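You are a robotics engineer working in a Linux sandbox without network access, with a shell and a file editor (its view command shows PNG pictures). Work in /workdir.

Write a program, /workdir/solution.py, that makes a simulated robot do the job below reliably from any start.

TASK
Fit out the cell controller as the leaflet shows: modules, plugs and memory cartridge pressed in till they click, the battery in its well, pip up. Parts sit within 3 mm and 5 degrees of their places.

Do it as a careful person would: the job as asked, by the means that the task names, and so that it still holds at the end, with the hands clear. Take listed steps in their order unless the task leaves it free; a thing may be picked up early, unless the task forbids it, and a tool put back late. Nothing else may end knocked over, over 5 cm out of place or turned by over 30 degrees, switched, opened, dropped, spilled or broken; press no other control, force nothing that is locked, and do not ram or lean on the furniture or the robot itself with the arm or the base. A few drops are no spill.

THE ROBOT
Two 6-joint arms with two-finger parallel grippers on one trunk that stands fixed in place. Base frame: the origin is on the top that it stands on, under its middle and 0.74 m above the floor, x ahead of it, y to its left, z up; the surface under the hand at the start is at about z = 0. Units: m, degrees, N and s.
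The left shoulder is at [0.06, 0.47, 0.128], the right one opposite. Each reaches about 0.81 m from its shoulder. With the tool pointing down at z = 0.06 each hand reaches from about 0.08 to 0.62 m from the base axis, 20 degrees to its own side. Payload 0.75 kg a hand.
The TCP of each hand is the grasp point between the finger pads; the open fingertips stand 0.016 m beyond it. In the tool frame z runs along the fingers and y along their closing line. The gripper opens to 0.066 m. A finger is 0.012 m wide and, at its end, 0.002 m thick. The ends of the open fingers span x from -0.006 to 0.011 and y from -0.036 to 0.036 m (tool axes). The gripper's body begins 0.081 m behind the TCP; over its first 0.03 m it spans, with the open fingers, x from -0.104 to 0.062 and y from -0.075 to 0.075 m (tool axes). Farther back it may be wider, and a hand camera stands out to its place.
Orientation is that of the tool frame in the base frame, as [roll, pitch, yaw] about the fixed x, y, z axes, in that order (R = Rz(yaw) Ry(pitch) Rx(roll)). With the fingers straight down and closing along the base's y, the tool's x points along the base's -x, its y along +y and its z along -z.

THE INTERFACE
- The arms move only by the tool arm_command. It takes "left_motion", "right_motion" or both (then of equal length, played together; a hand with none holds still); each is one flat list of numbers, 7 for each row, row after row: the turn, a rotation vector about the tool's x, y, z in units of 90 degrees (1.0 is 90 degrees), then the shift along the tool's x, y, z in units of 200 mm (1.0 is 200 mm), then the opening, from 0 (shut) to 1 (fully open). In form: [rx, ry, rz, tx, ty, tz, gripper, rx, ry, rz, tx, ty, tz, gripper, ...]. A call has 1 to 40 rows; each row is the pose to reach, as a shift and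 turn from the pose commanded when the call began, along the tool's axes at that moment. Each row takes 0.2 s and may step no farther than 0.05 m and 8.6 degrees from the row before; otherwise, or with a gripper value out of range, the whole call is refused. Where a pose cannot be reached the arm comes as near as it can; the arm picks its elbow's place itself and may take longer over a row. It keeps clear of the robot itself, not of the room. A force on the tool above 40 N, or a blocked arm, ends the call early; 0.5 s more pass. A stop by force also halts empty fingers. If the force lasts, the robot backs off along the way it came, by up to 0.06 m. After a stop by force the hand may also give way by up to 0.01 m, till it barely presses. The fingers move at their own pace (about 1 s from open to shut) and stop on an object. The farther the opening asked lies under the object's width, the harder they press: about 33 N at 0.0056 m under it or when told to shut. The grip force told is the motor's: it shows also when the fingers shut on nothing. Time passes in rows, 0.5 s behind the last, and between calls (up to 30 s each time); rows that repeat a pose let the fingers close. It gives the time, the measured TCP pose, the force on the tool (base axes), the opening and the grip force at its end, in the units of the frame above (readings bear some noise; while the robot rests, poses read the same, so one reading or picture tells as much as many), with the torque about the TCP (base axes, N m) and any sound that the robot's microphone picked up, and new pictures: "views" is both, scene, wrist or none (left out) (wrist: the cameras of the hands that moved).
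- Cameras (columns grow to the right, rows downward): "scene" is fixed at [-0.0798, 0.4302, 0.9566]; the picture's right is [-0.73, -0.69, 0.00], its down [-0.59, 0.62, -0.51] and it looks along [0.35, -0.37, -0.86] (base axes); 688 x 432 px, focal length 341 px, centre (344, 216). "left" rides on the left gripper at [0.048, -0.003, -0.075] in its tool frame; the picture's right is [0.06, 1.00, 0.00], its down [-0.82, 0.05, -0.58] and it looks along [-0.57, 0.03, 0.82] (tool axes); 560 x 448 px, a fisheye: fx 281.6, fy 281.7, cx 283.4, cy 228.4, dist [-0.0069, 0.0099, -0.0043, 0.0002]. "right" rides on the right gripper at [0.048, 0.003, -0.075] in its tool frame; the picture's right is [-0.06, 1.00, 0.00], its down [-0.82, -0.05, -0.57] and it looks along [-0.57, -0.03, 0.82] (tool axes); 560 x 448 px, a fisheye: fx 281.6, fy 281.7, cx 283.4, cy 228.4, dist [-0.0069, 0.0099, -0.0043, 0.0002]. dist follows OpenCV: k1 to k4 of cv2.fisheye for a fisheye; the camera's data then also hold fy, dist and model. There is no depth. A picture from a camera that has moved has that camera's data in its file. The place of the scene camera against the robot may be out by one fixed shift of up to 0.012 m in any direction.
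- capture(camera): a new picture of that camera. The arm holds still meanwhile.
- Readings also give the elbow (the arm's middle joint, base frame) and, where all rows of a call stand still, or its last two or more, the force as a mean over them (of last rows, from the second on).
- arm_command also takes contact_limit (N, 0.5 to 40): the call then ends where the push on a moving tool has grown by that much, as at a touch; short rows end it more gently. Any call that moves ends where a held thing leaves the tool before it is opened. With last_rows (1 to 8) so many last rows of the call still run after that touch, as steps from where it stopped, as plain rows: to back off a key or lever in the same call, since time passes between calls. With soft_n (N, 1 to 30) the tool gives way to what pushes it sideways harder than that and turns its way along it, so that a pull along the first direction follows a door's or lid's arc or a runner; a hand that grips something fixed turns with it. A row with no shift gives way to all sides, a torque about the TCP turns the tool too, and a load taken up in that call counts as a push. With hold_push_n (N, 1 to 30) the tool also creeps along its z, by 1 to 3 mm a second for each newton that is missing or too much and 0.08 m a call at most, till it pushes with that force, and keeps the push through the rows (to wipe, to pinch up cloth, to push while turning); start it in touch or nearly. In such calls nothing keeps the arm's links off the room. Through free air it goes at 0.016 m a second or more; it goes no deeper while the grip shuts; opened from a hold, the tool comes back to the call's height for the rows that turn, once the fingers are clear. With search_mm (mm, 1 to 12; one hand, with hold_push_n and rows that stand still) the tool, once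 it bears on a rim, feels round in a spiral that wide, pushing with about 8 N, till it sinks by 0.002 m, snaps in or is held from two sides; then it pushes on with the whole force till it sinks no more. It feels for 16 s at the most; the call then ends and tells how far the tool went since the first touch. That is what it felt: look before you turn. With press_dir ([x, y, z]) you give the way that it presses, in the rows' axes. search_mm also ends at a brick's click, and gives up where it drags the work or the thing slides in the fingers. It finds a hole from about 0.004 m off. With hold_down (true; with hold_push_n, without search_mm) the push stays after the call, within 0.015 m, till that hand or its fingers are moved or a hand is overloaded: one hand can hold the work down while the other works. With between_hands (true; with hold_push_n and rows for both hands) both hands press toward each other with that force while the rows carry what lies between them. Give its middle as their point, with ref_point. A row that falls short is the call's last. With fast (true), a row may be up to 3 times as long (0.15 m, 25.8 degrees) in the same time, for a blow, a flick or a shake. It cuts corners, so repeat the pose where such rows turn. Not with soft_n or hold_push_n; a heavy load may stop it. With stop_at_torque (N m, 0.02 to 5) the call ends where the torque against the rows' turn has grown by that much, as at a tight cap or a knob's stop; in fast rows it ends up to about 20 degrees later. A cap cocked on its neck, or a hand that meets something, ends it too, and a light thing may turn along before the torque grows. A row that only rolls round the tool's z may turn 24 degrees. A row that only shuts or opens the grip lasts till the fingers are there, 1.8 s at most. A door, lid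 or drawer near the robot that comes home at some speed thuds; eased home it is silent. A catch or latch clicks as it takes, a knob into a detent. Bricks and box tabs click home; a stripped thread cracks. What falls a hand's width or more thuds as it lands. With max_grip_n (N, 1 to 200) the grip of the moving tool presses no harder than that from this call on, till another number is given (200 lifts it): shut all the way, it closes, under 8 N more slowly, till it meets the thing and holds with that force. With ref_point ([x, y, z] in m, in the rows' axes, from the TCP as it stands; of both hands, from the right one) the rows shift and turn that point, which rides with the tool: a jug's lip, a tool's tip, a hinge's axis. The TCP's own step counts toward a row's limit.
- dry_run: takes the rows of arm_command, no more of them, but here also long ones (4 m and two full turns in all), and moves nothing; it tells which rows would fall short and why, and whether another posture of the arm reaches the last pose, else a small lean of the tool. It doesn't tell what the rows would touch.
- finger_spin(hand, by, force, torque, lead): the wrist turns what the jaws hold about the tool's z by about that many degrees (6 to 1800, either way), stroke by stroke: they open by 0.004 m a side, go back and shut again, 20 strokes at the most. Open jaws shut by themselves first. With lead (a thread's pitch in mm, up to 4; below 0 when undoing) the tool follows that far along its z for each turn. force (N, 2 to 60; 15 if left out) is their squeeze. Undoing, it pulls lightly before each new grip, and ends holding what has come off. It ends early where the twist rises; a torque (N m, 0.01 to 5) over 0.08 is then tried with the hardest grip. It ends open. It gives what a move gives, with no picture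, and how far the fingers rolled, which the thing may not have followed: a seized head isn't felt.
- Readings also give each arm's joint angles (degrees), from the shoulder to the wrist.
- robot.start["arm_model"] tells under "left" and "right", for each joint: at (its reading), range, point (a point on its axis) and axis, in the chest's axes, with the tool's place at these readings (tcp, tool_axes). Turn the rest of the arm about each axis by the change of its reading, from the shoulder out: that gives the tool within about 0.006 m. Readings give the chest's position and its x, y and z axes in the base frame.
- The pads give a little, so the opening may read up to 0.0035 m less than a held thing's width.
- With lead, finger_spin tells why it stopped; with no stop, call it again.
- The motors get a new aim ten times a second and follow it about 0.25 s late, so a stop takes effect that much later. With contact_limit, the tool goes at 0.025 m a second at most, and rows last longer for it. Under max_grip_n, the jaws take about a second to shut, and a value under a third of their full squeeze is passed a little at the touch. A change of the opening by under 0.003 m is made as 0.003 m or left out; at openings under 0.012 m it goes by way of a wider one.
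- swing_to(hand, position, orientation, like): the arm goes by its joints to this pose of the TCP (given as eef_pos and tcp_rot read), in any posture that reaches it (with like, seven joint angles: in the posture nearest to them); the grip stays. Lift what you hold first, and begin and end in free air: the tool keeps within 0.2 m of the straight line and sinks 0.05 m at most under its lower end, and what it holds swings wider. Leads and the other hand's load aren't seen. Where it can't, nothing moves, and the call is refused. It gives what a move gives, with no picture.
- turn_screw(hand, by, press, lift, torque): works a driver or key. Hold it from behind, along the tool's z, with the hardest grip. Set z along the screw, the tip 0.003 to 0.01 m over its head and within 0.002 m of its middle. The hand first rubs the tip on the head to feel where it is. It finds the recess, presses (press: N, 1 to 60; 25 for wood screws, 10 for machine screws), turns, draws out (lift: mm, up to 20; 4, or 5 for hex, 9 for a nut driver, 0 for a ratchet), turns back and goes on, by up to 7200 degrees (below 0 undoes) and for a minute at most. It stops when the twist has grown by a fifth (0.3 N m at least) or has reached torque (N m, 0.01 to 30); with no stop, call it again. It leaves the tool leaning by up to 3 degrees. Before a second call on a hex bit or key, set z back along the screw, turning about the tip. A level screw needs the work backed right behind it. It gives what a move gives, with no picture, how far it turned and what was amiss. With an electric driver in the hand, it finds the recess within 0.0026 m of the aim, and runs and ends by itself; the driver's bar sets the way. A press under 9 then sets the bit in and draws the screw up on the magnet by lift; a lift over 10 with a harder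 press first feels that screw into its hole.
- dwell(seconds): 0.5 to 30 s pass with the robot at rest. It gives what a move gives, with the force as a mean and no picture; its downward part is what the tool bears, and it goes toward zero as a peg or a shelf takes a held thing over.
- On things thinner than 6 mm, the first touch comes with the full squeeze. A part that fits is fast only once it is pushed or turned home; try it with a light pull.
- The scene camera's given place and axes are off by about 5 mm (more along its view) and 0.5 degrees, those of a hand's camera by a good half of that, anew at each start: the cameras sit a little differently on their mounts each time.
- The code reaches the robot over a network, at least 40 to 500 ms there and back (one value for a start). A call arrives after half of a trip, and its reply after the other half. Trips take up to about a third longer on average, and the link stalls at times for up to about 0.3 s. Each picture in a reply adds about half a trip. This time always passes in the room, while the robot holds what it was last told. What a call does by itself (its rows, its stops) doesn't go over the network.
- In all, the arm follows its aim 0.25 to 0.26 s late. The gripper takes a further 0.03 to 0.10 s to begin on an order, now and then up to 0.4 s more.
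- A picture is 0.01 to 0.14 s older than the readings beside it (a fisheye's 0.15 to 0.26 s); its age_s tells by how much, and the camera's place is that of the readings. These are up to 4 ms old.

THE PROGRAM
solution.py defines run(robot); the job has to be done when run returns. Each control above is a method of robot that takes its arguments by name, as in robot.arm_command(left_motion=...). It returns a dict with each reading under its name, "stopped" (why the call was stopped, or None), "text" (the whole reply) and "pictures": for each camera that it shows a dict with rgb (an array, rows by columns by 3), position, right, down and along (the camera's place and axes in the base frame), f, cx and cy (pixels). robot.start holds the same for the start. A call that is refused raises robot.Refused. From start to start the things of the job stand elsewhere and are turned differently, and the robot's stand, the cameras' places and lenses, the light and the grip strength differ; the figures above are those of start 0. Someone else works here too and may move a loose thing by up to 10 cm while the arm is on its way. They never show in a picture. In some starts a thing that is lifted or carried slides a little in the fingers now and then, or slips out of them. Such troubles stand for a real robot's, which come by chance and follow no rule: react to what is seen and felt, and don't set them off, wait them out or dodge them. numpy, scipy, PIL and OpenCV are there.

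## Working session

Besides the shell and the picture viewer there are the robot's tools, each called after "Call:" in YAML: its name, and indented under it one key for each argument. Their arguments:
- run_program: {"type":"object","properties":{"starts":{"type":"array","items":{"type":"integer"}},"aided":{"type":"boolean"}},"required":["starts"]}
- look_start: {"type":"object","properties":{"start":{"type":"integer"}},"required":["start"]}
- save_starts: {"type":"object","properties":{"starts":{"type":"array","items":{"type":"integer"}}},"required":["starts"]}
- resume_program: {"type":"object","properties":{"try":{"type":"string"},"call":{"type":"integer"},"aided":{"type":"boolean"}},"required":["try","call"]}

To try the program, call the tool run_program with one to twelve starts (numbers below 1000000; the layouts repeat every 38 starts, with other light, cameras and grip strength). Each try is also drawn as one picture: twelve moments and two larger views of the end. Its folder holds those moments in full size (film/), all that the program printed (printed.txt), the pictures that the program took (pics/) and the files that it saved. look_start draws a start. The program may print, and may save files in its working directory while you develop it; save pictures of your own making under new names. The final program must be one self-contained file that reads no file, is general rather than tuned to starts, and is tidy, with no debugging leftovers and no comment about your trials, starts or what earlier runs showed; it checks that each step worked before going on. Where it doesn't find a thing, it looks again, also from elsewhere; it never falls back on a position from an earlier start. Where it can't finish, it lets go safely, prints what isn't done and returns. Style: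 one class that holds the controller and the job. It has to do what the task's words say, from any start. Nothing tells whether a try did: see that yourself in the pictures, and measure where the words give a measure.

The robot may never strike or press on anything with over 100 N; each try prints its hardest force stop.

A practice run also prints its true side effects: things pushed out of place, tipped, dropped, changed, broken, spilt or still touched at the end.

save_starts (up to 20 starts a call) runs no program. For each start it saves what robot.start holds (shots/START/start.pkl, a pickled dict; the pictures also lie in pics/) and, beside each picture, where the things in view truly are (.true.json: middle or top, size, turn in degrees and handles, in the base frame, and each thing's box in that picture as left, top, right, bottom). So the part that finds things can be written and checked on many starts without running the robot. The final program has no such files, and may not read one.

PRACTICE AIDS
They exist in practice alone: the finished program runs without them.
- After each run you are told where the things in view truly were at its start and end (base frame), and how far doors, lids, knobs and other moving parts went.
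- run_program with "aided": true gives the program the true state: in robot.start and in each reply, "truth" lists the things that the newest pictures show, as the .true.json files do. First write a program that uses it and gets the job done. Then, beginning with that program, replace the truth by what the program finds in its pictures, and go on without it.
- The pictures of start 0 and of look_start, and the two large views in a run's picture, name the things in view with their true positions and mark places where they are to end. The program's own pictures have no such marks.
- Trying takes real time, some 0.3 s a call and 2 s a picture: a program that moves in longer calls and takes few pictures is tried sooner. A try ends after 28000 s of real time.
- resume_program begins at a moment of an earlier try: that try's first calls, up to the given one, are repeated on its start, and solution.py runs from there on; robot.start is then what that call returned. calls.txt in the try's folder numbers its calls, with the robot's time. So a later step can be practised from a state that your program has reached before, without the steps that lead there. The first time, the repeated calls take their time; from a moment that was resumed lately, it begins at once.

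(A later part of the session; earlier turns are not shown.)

View /workdir/runs/043_start325/film.png

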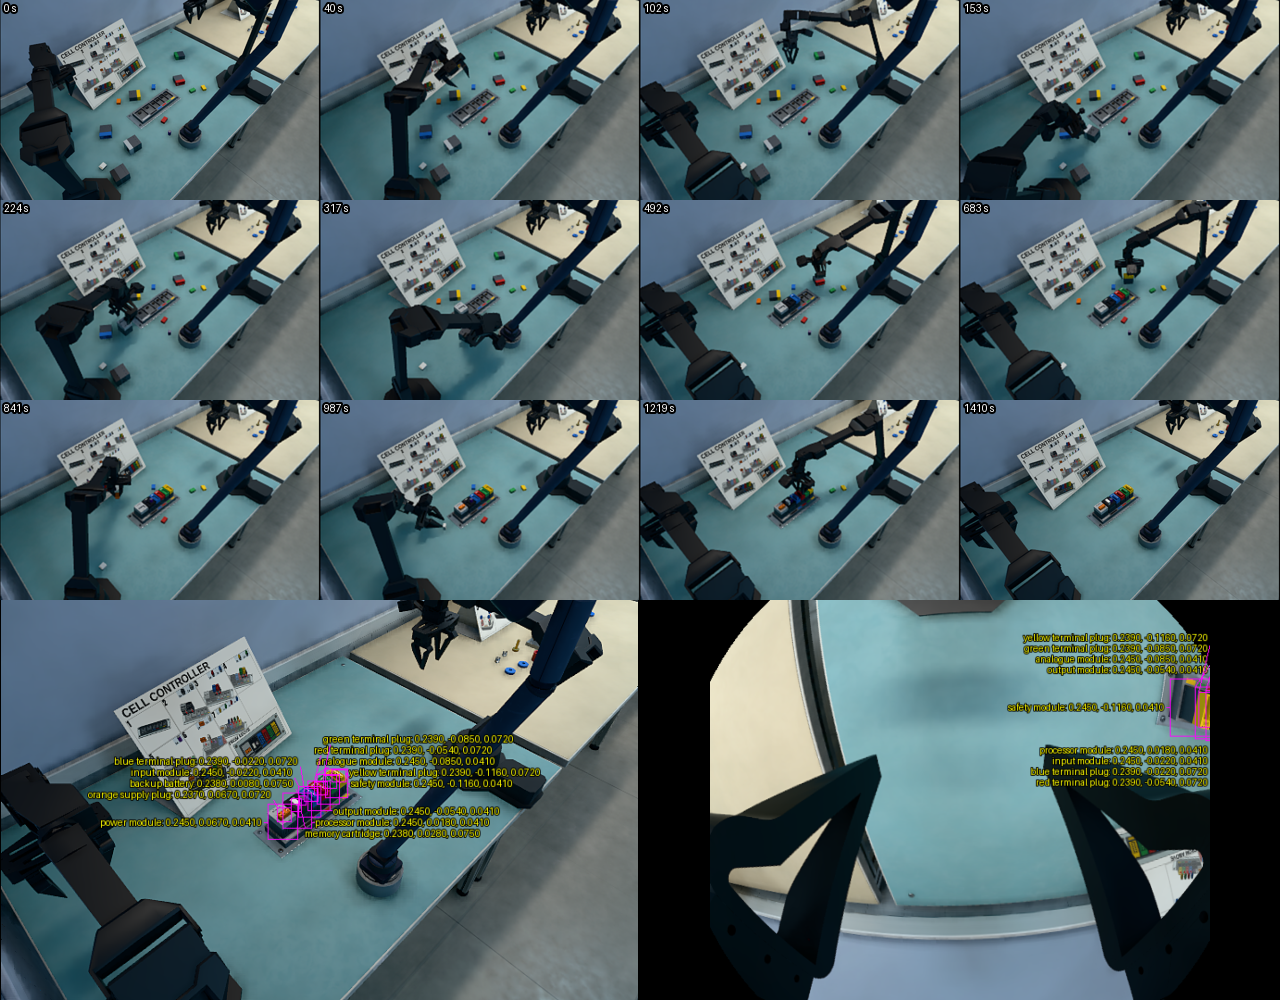

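```bash
cd /workdir && sed -n 420,860p solution.py
```

```text
        if self.leaflet is not None:
            prisms += [(self.leaflet @ LEAFLET_FACE @ pose((0, 0.15, -0.02)), (0.22, 0.16, 0.028), 0),
                       (self.leaflet @ pose((0, 0.01, 0)), (0.22, 0.1, 0.02), 0),
                       (self.leaflet @ pose((0, 0.05, 0.08)), (0.22, 0.06, 0.08), 0)]
        prisms += [(T, HALF[name], 0) for name, T in self.where.items() if name not in ignore]
        if set(self.missing()) - set(ignore):
            prisms.append((pose(), (1, 1, 0.06), 0))
        for name in self.fallen - set(ignore):
            top = (MODULE_TOP if self.fitted else RACK_TOP) * MM + 2 * HALF[name].max()
            prisms.append((self.rack, (0.115, 0.035, top), 0.02))
        return np.array([inv(p[0]) for p in prisms]), np.array([p[1] for p in prisms]), np.array([p[2] for p in prisms])

    def clearance(self, hand, q, obstacles, width=0.066, load=None):
        """How much nearer the arm could come to things, and to the table; load: points of a held part in the tool's frame."""
        points, axes, T = chain(q)
        own, upper = apply(T, np.vstack([*self.fingers(0.066), self.body_points])), unit(points[2])
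        to_arm = np.linalg.norm(own - np.outer(np.clip(own @ upper, 0, 0.26), upper), axis=1).min() - 0.04
        to_base = np.hypot(np.maximum(np.hypot(own[:, 0], own[:, 1]) - 0.103, 0), np.maximum(own[:, 2] + 0.05, 0)).min() - MM
        local = np.vstack([*self.fingers(width), self.body_points] + ([] if load is None else [load]))
        margin = np.clip(0.0015 + 0.05 * (0.016 - local[:, 2]), 0.0015, 0.006)
        local = apply(T, local)
        elbow = points[2] - LINKS[1, 0] * np.cross(axes[1], upper)
        cloud = apply(self.seat(hand), np.vstack([local, np.linspace(points[4], points[2], 10), elbow]))
        margin = np.r_[margin, [0.04] * 10, 0.035]
        places, halves, radii = obstacles
        middle = apply(self.seat(hand) @ T, -0.1 * Z)
        near = np.linalg.norm(np.maximum(abs(places[:, :3, :3] @ middle + places[:, :3, 3]) - halves, 0), axis=1) - radii
        near = (near < 0.21) | (halves[:, 2] > 0.1)
        beyond = np.maximum(abs(places[near, :3, :3] @ cloud.T + places[near, :3, 3:]) - halves[near, :, None], 0)
        across = np.maximum(np.hypot(beyond[:, 0], beyond[:, 1]) - radii[near, None], 0)
        return min((np.hypot(across, beyond[:, 2]) - margin).min(), to_arm, to_base), (cloud[:, 2] - margin).min()

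    @staticmethod
    def bulk(name, grip):
        grid = np.array([(x, y, z) for x in (-1, 0, 1) for y in (-1, -0.5, 0, 0.5, 1) for z in (-1, 0, 1)])
        return apply(grip, grid * HALF[name])

    @staticmethod
    def distance(points, obstacles):
        """How far each point is from the nearest obstacle."""
        nearest = np.inf
        for place, half, radius in zip(*obstacles):
            x, y, z = np.moveaxis(np.maximum(abs(apply(place, points)) - half, 0), -1, 0)
            nearest = np.minimum(nearest, np.hypot(np.maximum(np.hypot(x, y) - radius, 0), z))
        return nearest

    def on_table(self, points, margin=0.0):
        x, y, _ = np.moveaxis(points - self.rack[:3, 3], -1, 0)
        return (points[..., 0] > margin - 0.1) & (x < 0.48 - margin) & (abs(y) < 0.62 - margin)

    def route(self, hand, start, goal, obstacles, width=0.066, load=None):
        """A clear way between two sets of joint angles: direct, or else over the top."""
        ends = [min(self.clearance(hand, q, obstacles, width, load)) for q in (start, goal)]
        poses = self.tool(hand, start), self.tool(hand, goal)
        low, high = JOINT_MIN + self.errors[hand][:6], JOINT_MAX + self.errors[hand][:6]
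        scale = np.array([1, 1, 1, 0.6, 0.6, 0.3])
        for room, ventures in ((0.02, 0), (0.004, 80)):
            for rise, pull, shake in (*DETOURS, *self.random.uniform(0, (0.2, 0.6, 10), (ventures, 3))):
                top = min(max(T[2, 3] for T in poses) + rise, 0.36)
                vias = [self.joints_for(hand, pose((pull * (0.26 - T[0, 3]), 0, max(top - T[2, 3], 0))) @ T) for T in poses]
                vias = np.clip(vias + shake * self.random.normal(size=(2, 6)), low, high) if rise else ()
                path = resampled(np.array([start, *vias, goal]) * scale, 2.0) / scale
                count = np.arange(len(path))
                wanted = np.minimum(room, np.minimum(ends[0] + room / 10 * count, ends[1] + room / 10 * count[::-1]) - 0.002)
                if all(min(self.clearance(hand, path[i], obstacles, width, load)) > wanted[i]
                       for i in self.random.permutation(count)):
                    return path
        return None

    def travel(self, hand, T, **options):
        self.resume_control(hand)
        path = self.route(hand, self.joints(hand), self.joints_for(hand, T), self.obstacles(hand),
                          max(0.066 * self.opening[hand], self.reply[hand + "_grip_width"]),
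                          self.load and self.bulk(self.load, self.grip))
        if path is None:
            raise Trouble("there is no clear way")
        self.require(self.follow(hand, path, **options))

    @staticmethod
    def parking(hand):
        return pose((0.25, SHOULDER[hand][1], 0.25), DOWN)

    def park(self):
        if np.linalg.norm(to_twist(inv(self.tool(self.working)) @ self.parking(self.working)) / TWIST_UNIT) > 12:
            self.travel(self.working, self.parking(self.working))

    def take_turn(self, hand):
        """Parks the other arm."""
        if hand != self.working:
            self.park()
            self.working = hand
        self.resume_control(hand)

    def widen(self, hand, width):
        """Sets the opening for the next journey; rises first where the fingers have no room for it."""
        if width > self.reply[hand + "_grip_width"] + 0.003 and self.tool(hand)[2, 3] < 0.14:
            if min(self.clearance(hand, self.joints(hand), self.obstacles(hand), width)) < 0.002:
                self.require(self.slide(hand, pose(0.05 * Z) @ self.tool(hand)))
        self.opening[hand] = float(min(width / 0.066, 1))

    def rise(self, hand):
        """Lifts the hand till it is clear of all that may be there."""
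        for _ in range(6):
            if min(self.clearance(hand, self.joints(hand), self.obstacles(hand))) < 0.004 and self.tool(hand)[2, 3] < 0.19:
                self.slide(hand, pose(0.03 * Z) @ self.tool(hand), 1.0)

    def require(self, done):
        if not done:
            raise Trouble(self.reply["stopped"] or "the arm has fallen short")

    # ---------------------------------------------------------------- pictures

    def picture(self, hand):
        """The hand's newest picture, with the arm's state."""
        shots = self.reply.get("pictures") or {}
        view = dict(shots.pop(hand) if hand in shots else self.robot.capture(camera=hand)["pictures"][hand])
        view.update(hand=hand, reading=self.reading[hand] + self.lash[hand], width=self.reply[hand + "_grip_width"])
        view["open"] = self.unhidden(view)
        view["smooth"] = self.balanced(view)
        return view

    def balanced(self, view):
        """The picture, smoothed, with the camera's exposure and colour cast evened out on the table."""
        smooth = cv2.GaussianBlur(view["rgb"].astype(np.float32), (0, 0), 0.7)
        pixels = smooth[::3, ::3][view["open"][::3, ::3]]
        r, g, b = np.log(pixels + 6).T
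        table = (abs(r - g + 0.32) < 0.16) & (abs(b - g - 0.03) < 0.12) & (g > np.percentile(g, 90) - 0.8)
        if table.sum() > 1700:
            self.table_colour[view["hand"]] = np.median(pixels[table], 0)
        return smooth * (TABLE_COLOUR / self.table_colour[view["hand"]])

    def unhidden(self, view, fingers=True):
        """The pixels that show the room, and not the lens's rim or the fingers."""
        mask = np.zeros(view["rgb"].shape[:2], np.uint8)
        cv2.circle(mask, (int(view["cx"]), int(view["cy"])), int(1.06 * view["f"]), 1, -1)
        mask[:4] = mask[-20:] = mask[:, :4] = mask[:, -4:] = 0
        back = inv(self.lens(view["hand"]))
        rim = 3 + int(view["f"] / 0.09 * np.sqrt(self.covariance[7, 7] + self.covariance[25, 25]) * MM / 2)
        for finger in self.fingers(view["width"]) * fingers:
            for z in np.unique(finger[:, 2]):
                pixels = self.project(view, apply(back, finger[abs(finger[:, 2] - z) < 0.009]))
                hull = cv2.convexHull(np.int32(pixels))
                cv2.fillConvexPoly(mask, hull, 0)
                cv2.polylines(mask, [hull], True, 0, 2 * rim)
        return mask > 0

    def camera(self, view):
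        hand = view["hand"]
        return self.tool(hand, view["reading"] + self.errors[hand][:6]) @ self.lens(hand)

    @staticmethod
    def project(view, points):
        """Pixels of points given in the camera's frame."""
        radius = np.hypot(points[..., 0], points[..., 1]) + 1e-12
        angle = np.arctan2(radius, points[..., 2])
        bent = angle * np.polyval(np.r_[view["dist"][::-1], 1], np.minimum(angle, 1.3) ** 2) / radius
        return points[..., :2] * bent[..., None] * (view["f"], view["fy"]) + (view["cx"], view["cy"])

    @staticmethod
    def look_up(image, pixels):
        """Values of an image at pixels; nought outside."""
        column, row = np.moveaxis(np.rint(pixels).astype(int), -1, 0)
        inside = (column >= 0) & (row >= 0) & (column < image.shape[1]) & (row < image.shape[0])
        values = image[row * inside, column * inside]
        values[~inside] = 0
        return values

    def flatten(self, view, image, T, xs, ys):
        """The image as it would lie on the plane z = 0 of T, which is given from the camera."""
        x, y = np.meshgrid(xs, ys)
        pixels = self.project(view, apply(T, np.stack([x, y, 0 * x], -1))).astype(np.float32)
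        return cv2.remap(image, pixels[..., 0], pixels[..., 1], cv2.INTER_LINEAR)

    @staticmethod
    def shaded(points, eye, boxes):
        """Which points the boxes hide from the eye."""
        ray = unit(eye - points) + 1e-9
        near = (boxes[None, :, 0] + 0.1 * MM - points[:, None]) / ray[:, None]
        far = (boxes[None, :, 1] - 0.1 * MM - points[:, None]) / ray[:, None]
        enter, leave = np.minimum(near, far).max(-1), np.maximum(near, far).min(-1)
        return ((leave > enter) & (leave > 0)).any(1)

    def edge_candidates(self, view, pixels, normals, steps, reach):
        """The strongest edges across each sample: their offsets in pixels and their quality."""
        offsets = np.arange(-reach - 1.5, reach + 1.51, 0.5)
        profile = 0
        for side in (-1.5, 0, 1.5):
            at = pixels[:, None] + offsets[:, None] * normals[:, None] + side * normals[:, None, ::-1] * (1, -1)
            profile = profile + cv2.remap(view["smooth"], *np.float32(np.moveaxis(at, -1, 0)), cv2.INTER_CUBIC) / 3
        slope = (profile[:, 2:] - profile[:, :-2]) / (profile.mean(1, keepdims=True) + 12)
        slope = np.where(steps.any(1)[:, None], (slope * steps[:, None]).sum(-1), np.linalg.norm(slope, axis=-1))
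        before, peak, after = slope[:, :-2], slope[:, 1:-1], slope[:, 2:]
        offsets = offsets[2:-2] + 0.25 * (before - after) / np.minimum(before - 2 * peak + after, -1e-9)
        strength = np.where((peak >= before) & (peak > after) & (peak > 0), peak, 0)
        best = np.argsort(-strength, 1)[:, :4]
        strength = np.take_along_axis(strength, best, 1)
        quality = strength ** 2 / (strength ** 2 + 0.03 ** 2) * (0.5 + 0.5 * strength / (strength[:, :1] + 1e-9))
        return np.take_along_axis(offsets, best, 1), quality

    def fit(self, view, start, edges, solids, covariance, guesses=60):
        """Fits a model's edges to the picture, from the pose start (given from the camera) with that covariance.

        solids: (pose from the model, boxes) of what may hide edges.
        Returns the pose, the picture's information on it, and the share of the edges that were met."""
        prior, root, moved = np.linalg.inv(covariance), np.linalg.cholesky(covariance), np.zeros(6)
        for coarse in (True, False, False):
            T = start @ from_twist(moved)
            eye = inv(T)[:3, 3]
            shown = edges(eye) if callable(edges) else edges
            shown = shown[self.look_up(view["open"], self.project(view, apply(T, shown[:, :3])))]
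            for place, boxes in solids:
                shown = shown[~self.shaded(apply(inv(place), shown[:, :3]), apply(inv(place), eye), boxes)]
            if len(shown) < 12:
                return start, np.zeros((6, 6)), 0.0
            points = shown[:, :3]
            pixels = self.project(view, apply(T, points))
            rates = np.stack([self.project(view, apply(T, points + 1e-5 * d)) - pixels for d in (X, Y, Z)], -1) / 1e-5
            normals = unit(np.einsum("nij,nj->ni", rates, shown[:, 3:6]))[:, ::-1] * (-1, 1)
            rates = np.einsum("ni,nij->nj", normals, rates)
            side = np.where((rates * shown[:, 6:9]).sum(1) < 0, -1, 1)[:, None]
            J = np.c_[rates, np.cross(points, rates)] * side
            reach = np.clip(np.ceil(2.5 * np.linalg.norm(J @ root, axis=1).mean()), 3, 14) if coarse else 3
            offsets, quality = self.edge_candidates(view, pixels, normals * side, shown[:, 9:], reach)
            tries = self.random.normal(size=(guesses if coarse else 1, 6)) @ root.T
            tries[0] = 0
            products = (J[:, :, None] * J[:, None]).reshape(-1, 36)
            for width in (3, 3, 2, 2, 2, 1.4, 1.4, 1, 1) if coarse else (1, 1, 0.7, 0.7):
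                miss = offsets - (tries @ J.T)[..., None]
                match = quality * np.exp(-0.5 * (miss / width) ** 2)
                weight = 0.25 / width ** 2 / (match.sum(-1) + 0.15)
                information = ((match.sum(-1) * weight) @ products).reshape(-1, 6, 6)
                pull = ((match * miss).sum(-1) * weight) @ J - (tries + moved) @ prior
                tries = tries + 1.3 * np.linalg.solve(information + prior, pull[..., None])[..., 0]
            best = np.argmax(match.max(-1).sum(1) - ((tries + moved) @ prior * (tries + moved)).sum(1))
            moved = moved + tries[best]
        return start @ from_twist(moved), information[best], match[best].max(-1).mean()

    # ---------------------------------------------------------------- the rack, and calibration on it

    def rack_model(self):
        edges = [outline(-139.5, 139.5, -55.2, 50.2, 3, "metal", 8), outline(-115.8, 115.8, -41.5, 33.4, RACK_TOP, step=8)]
        boxes = [box(-115.8, 115.8, -41.5, -26.7, 0, 20.2), box(-115.8, 115.8, 26.7, 33.4, 0, 20.2),
                 box(-115.8, 115.8, -41.5, -28.5, 0, RACK_TOP), box(-115.8, 115.8, 28.5, 33.4, 0, RACK_TOP)]
        wall = -115.8
        for x, width, label in zip(SLOTS.values(), SLOT_WIDTHS, LABELS):
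            left, right = x - width / 2 - 0.7, x + width / 2 + 0.7
            edges += [outline(left + 1.7, right - 1.7, -38.5, -30.5, RACK_TOP, label),
                      outline(left, right, -26.7, 26.7, 20.2, step=8), outline(left, right, -26.7, 26.7, RACK_FLOOR, step=8),
                      outline(x - 6.9, x + 6.9, 7.4, 15.1, 19.3)]
            boxes += [box(wall, left, -27, 27, 0, 20.2), box(wall + 1.2, left - 1.2, -27, 27, 0, RACK_TOP)]
            wall = right
        boxes += [box(wall, 115.8, -27, 27, 0, 20.2), box(wall + 1.2, 115.8, -27, 27, 0, RACK_TOP)]
        return np.vstack(edges), np.array(boxes)

    def label_rows(self, view, guess, reach, count):
        """Places near the guess where blue, red, green and yellow lie in a row, as poses of the rack from the camera."""
        middle = pose(np.array([49, -34.5, RACK_TOP]) * MM)
        plane = guess @ middle
        xs, ys = np.arange(-reach - 0.07, reach + 0.07, 0.002), np.arange(-reach - 0.02, reach + 0.02, 0.002)
        flat = self.flatten(view, view["smooth"], plane, xs, ys) + 4
        r, g, b = np.moveaxis(flat / flat.sum(-1, keepdims=True), -1, 0)
        maps = [cv2.blur(np.clip(m, 0, 0.15), (9, 3)) for m in (b - g, r - g, g - np.maximum(r, b), np.minimum(r, g) - b)]
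        shapes = [(yaw, size) for yaw in range(-20, 21, 2) for size in (0.9, 0.95, 1, 1.05, 1.1)]
        scores = np.ones((len(shapes),) + r.shape, np.float32)
        for score, (yaw, size) in zip(scores, shapes):
            for i, m in enumerate(maps):
                shift = turn(Z, yaw)[:2, 0] * size * 15.5 * (1.5 - i)
                score *= cv2.warpAffine(m, np.c_[np.eye(2), shift], m.shape[::-1]) + 0.003
        best = scores.max(0)
        for _ in range(count):
            _, top, _, (column, row) = cv2.minMaxLoc(best)
            if top < 0.04 ** 4:
                return
            yaw, size = shapes[scores[:, row, column].argmax()]
            cv2.circle(best, (column, row), 15, 0, -1)
            place = apply(plane, np.array([xs[column], ys[row], 0])) / size
            yield pose(place, plane[:3, :3] @ turn(Z, yaw)) @ inv(middle)

    def search_rack(self, view, guess, reach, count=1):
        """Finds the rack by its labels, then by all its edges."""
        edges, boxes = self.rack_model()
        labels = edges[(abs(edges[:, 1] + 0.0345) < 0.0045) & (edges[:, 2] > 0.021) & edges[:, 9:].any(1)]
        middle = pose(np.array([49, -34.5, RACK_TOP]) * MM)
        found = []
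        for T in self.label_rows(view, guess, reach, count):
            loose = spread([4, 4, 8, 3, 3, 3], middle)
            for part in (labels[labels[:, 0] > -0.012], labels, edges, edges):
                T, information, score = self.fit(view, T, part, [(pose(), boxes)], loose)
                loose = np.linalg.inv(information / 6 + np.linalg.inv(spread([4, 4, 8, 3, 3, 3], middle)))
            found.append((T, information, score))
        return max(found, key=lambda f: f[2], default=(None, None, 0))

    def camera_rates(self, hand, q):
        """The camera's pose, and its twist for a change of each calibrated figure and of the rack's place."""
        points, axes, T = chain(q)
        local = T @ self.lens(hand)
        back, camera = adjoint(inv(local)), self.seat(hand) @ local
        J = np.zeros((6, 39))
        first = 18 * HANDS.index(hand)
        J[:, first:first + 18] = np.hstack([back @ np.c_[np.cross(points, axes), axes].T * TWIST_UNIT[3],
                                            np.diag(TWIST_UNIT), back * TWIST_UNIT])
        J[:, 36:] = -(adjoint(inv(camera) @ self.rack) * TWIST_UNIT)[:, [0, 1, 5]]
        return camera, J

    def calibrate(self, view, T, information):
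        """Adds a sighting of the rack and fits both arms' errors and the rack's place to all sightings."""
        A = adjoint(T)
        noise = A @ np.linalg.inv(information + np.eye(6)) @ A.T + spread([0.5, 0.5, 0.5, 0.15, 0.15, 0.15])
        self.sightings.append((view["hand"], view["reading"], T, np.linalg.inv(noise)))
        prior = 1 / np.r_[ARM_SPREAD, ARM_SPREAD, 1e3, 1e3, 1e3] ** 2
        for step in range(3):
            H, pull = np.diag(prior), -prior * np.r_[self.errors["left"], self.errors["right"], 0, 0, 0]
            for hand, reading, seen, weight in self.sightings:
                camera, J = self.camera_rates(hand, reading + self.errors[hand][:6])
                miss = to_twist(inv(camera) @ self.rack @ inv(seen))
                weight = weight / (1 + miss @ weight @ miss / 12) if step else weight
                H, pull = H + J.T @ weight @ J, pull + J.T @ weight @ miss
            change = np.linalg.solve(H, pull)
            self.errors = {"left": self.errors["left"] + change[:18], "right": self.errors["right"] + change[18:36]}
            self.rack = self.rack @ pose(np.r_[change[36:38] * MM, 0], turn(Z, change[38]))
        self.covariance = np.linalg.inv(H)

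    # ---------------------------------------------------------------- finding the parts

    def colours(self, view):
        """For each colour, how likely each pixel has it."""
        if "colours" not in view:
            r, g, b = np.moveaxis(np.log((view["smooth"] + 80) / (TABLE_COLOUR + 80)), -1, 0)
            view["tint"] = np.stack([r - g, b - g, g], -1)
            weights = np.float32(list(COLOURS.values()))
            scores = np.tensordot(weights[:, :3], view["tint"], (1, 2)) + weights[:, 3, None, None]
            odds = np.exp(scores - scores.max(0))
            maps = view["colours"] = dict(zip(COLOURS, odds * view["open"] / odds.sum(0)))
            maps["dim"] = maps["grey"] + maps["table"] * np.clip(-1.2 - 3.5 * g, 0, 0.8)  # grey, in light from the table
            for tone, darker in (("rack", 0.15 - g), ("dark", -0.4 - g), ("plate", g + 0.6)):
                maps[tone] = maps["grey"] * np.clip(darker / 0.15, 0, 1)
        return view["colours"]

    @staticmethod
    def layers(name):
        """A part as a stack of convex layers, each with its colour (None: any)."""
        (x, y, z), (_, colour, cap) = HALF[name], PARTS[name]
        colour, split = colour if colour in COLOURS else "grey", z - cap * MM
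        if "battery" in name:
            ring = np.array([turn(Z, a)[:, 0] for a in range(0, 360, 30)])
            stack = [(None, 0.8 * x * ring, -z, -z), (colour, x * ring, -z, z), (None, 0.8 * x * ring, z, z)]
        else:
            ring = CORNERS[::2] * (x, y, 0)
            stack = [("grey" if colour == "grey" else "dim", ring, -z, split), (colour, ring, split, z)][int(split < -z + MM):]
        return [(tone, np.vstack([ring + low * Z, ring + high * Z])) for tone, ring, low, high in stack]

    @staticmethod
    def resting(name, place, rest, yaw):
        return pose((*place[:2], abs(RESTS[rest][2]) @ HALF[name]), turn(Z, yaw) @ RESTS[rest])

    def on_level(self, view, pixels, height):
        """The points at that height which the pixels show."""
        bent = (pixels - (view["cx"], view["cy"])) / (view["f"], view["fy"])
        angle = np.linalg.norm(bent, axis=-1, keepdims=True) + 1e-9
        camera = self.camera(view)
        rays = np.concatenate([np.sin(angle) * bent / angle, np.cos(angle)], -1) @ camera[:3, :3].T
        return camera[:3, 3] + rays * (height - camera[2, 3]) / np.minimum(rays[..., 2:], -0.05)

    def match(self, view, name, poses, reach):
        """Slides the part's coloured shape in each pose over the picture; gives the scores and the shifted poses."""
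        camera, maps, layers = self.camera(view), self.colours(view), self.layers(name)
        back = inv(camera)
        size = np.linalg.norm(HALF[name])
        scale = min(1.0, 15 * np.linalg.norm(poses[0][:3, 3] - camera[:3, 3]) / (size * view["f"]))
        half, slack = 21, int(np.ceil(reach / size * 15)) + 1
        centre = self.project(view, apply(back, poses[0][:3, 3]))
        crop = np.c_[scale * np.eye(2), half + slack - scale * centre]
        tones = {tone for tone, _ in layers if tone}
        patch = {key: cv2.warpAffine(np.float32(image), crop, (2 * (half + slack) + 1,) * 2)
                 for key, image in [(tone, maps[tone]) for tone in tones | {"table"}] + [("open", view["open"])]}
        patch["other"] = (patch["table"] + np.maximum(patch["table"], patch["open"] - sum(patch[tone] for tone in tones))) / 2
        results = []
        for T in poses:
            middle = self.project(view, apply(back, T[:3, 3]))
            drawn = np.zeros((2 * half + 1,) * 2, np.uint8)
            height = apply(inv(T), camera[:3, 3])[2]
            for index in np.argsort([-abs(height - corners[:, 2].mean()) for _, corners in layers]):
                pixels = (self.project(view, apply(back @ T, layers[index][1])) - middle) * scale + half
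                hull = cv2.convexHull(np.int32((pixels + 0.035 * (half - pixels)) * 16))
                cv2.fillConvexPoly(drawn, hull, int(index) + 1, shift=4)
            areas = [(tone, np.isin(drawn, [i + 1 for i, layer in enumerate(layers) if layer[0] == tone])) for tone in tones]
            areas = [(tone, area) for tone, area in areas if area.sum() > 0.12 * np.count_nonzero(drawn)]
            areas.append(("other", (cv2.dilate(drawn, np.ones((7, 7))) > 0) & (drawn == 0)))
            score = 1
            for tone, area in areas:
                kernel = np.float32(area / (area.sum() + 1e-6))
                met, shown = (cv2.matchTemplate(patch[key], kernel, cv2.TM_CCORR) for key in (tone, "open"))
                score = score * (met + 0.02) / (0.75 * shown + 0.27)
            _, top, _, spot = cv2.minMaxLoc(score)
            place = self.on_level(view, centre + (np.array(spot) - slack) / scale, T[2, 3])
            results.append((top, pose(place, T[:3, :3])))
        return results

    @staticmethod
    def top_edges(name):
        """The edges within a part's top: a plug's holes and screws, a module's sockets."""
        top, edges = HALF[name][2] / MM, []
        if "plug" in name:
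            for y in (-9.1, 0, 9.1) if "supply" in name else (np.arange(6) - 2.5) * 5.1:
                edges += [circle(x, y, top, 1.65, "dark", 6) for x in (-4.05, 4.05)] + [circle(0, y, top, 1.2, "light", 4)]
        if "battery" in name:
            edges.append(circle(0, 0, top - 0.8, 5.6, count=14))
        for other, (slot, x, y, _, yaw) in SEATS.items():
            if "module" not in other and name == slot + " module":
                dx, dy, _ = abs(turn(Z, yaw)) @ HALF[other] / MM + 1.4
                edges.append(circle(x, y, top, dx, count=18) if "battery" in other
                             else outline(x - dx, x + dx, y - dy, y + dy, top, step=3))
        return edges

    def part_edges(self, name, eye):
        """The edges of a part that an eye at that place (in the part's frame) sees."""
        (x, y, z), (_, colour, cap) = HALF[name] / MM, PARTS[name]
        top = z - ("battery" in name)  # the pip stands above the rim
        if "battery" in name:
            ring = [x * turn(Z, heading(eye) + a)[:, 0] for a in range(0, 360, 20)]
        else:
            ring = [np.array(corner) for corner in ((x, y, 0), (-x, y, 0), (-x, -y, 0), (x, -y, 0))]
        sides = [(a, b, unit(np.cross(b - a, Z))) for a, b in zip(ring, ring[1:] + ring[:1])]
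        facing = [normal @ (eye / MM - a) > 0 for a, _, normal in sides]
        step, edges = 4 if z > 20 else 2, []
        for (a, b, normal), front, before in zip(sides, facing, facing[-1:] + facing):
            if front != before or (front and len(ring) == 4):
                edges.append(edge(a - z * Z, a + top * Z, normal, step=step))
            for end in (-z, top):
                if front or (eye[2] / MM - end) * end > 0:
                    edges.append(edge(a + end * Z, b + end * Z, normal, step=step))
            if front and cap < 2 * z:
                edges.append(edge(a + (z - cap) * Z, b + (z - cap) * Z, Z, colour, step))
        if unit(eye / MM - z * Z)[2] > 0.35 and np.linalg.norm(eye) < 0.17:
            edges += self.top_edges(name)
        return np.vstack(edges)

    def fit_lying(self, view, name, T, sigma):
        """Refines the pose of a part that rests on the table; gives the pose and the share of its edges that were met."""
        camera = self.camera(view)
        level = pose(axes=T[:3, :3].T)
```

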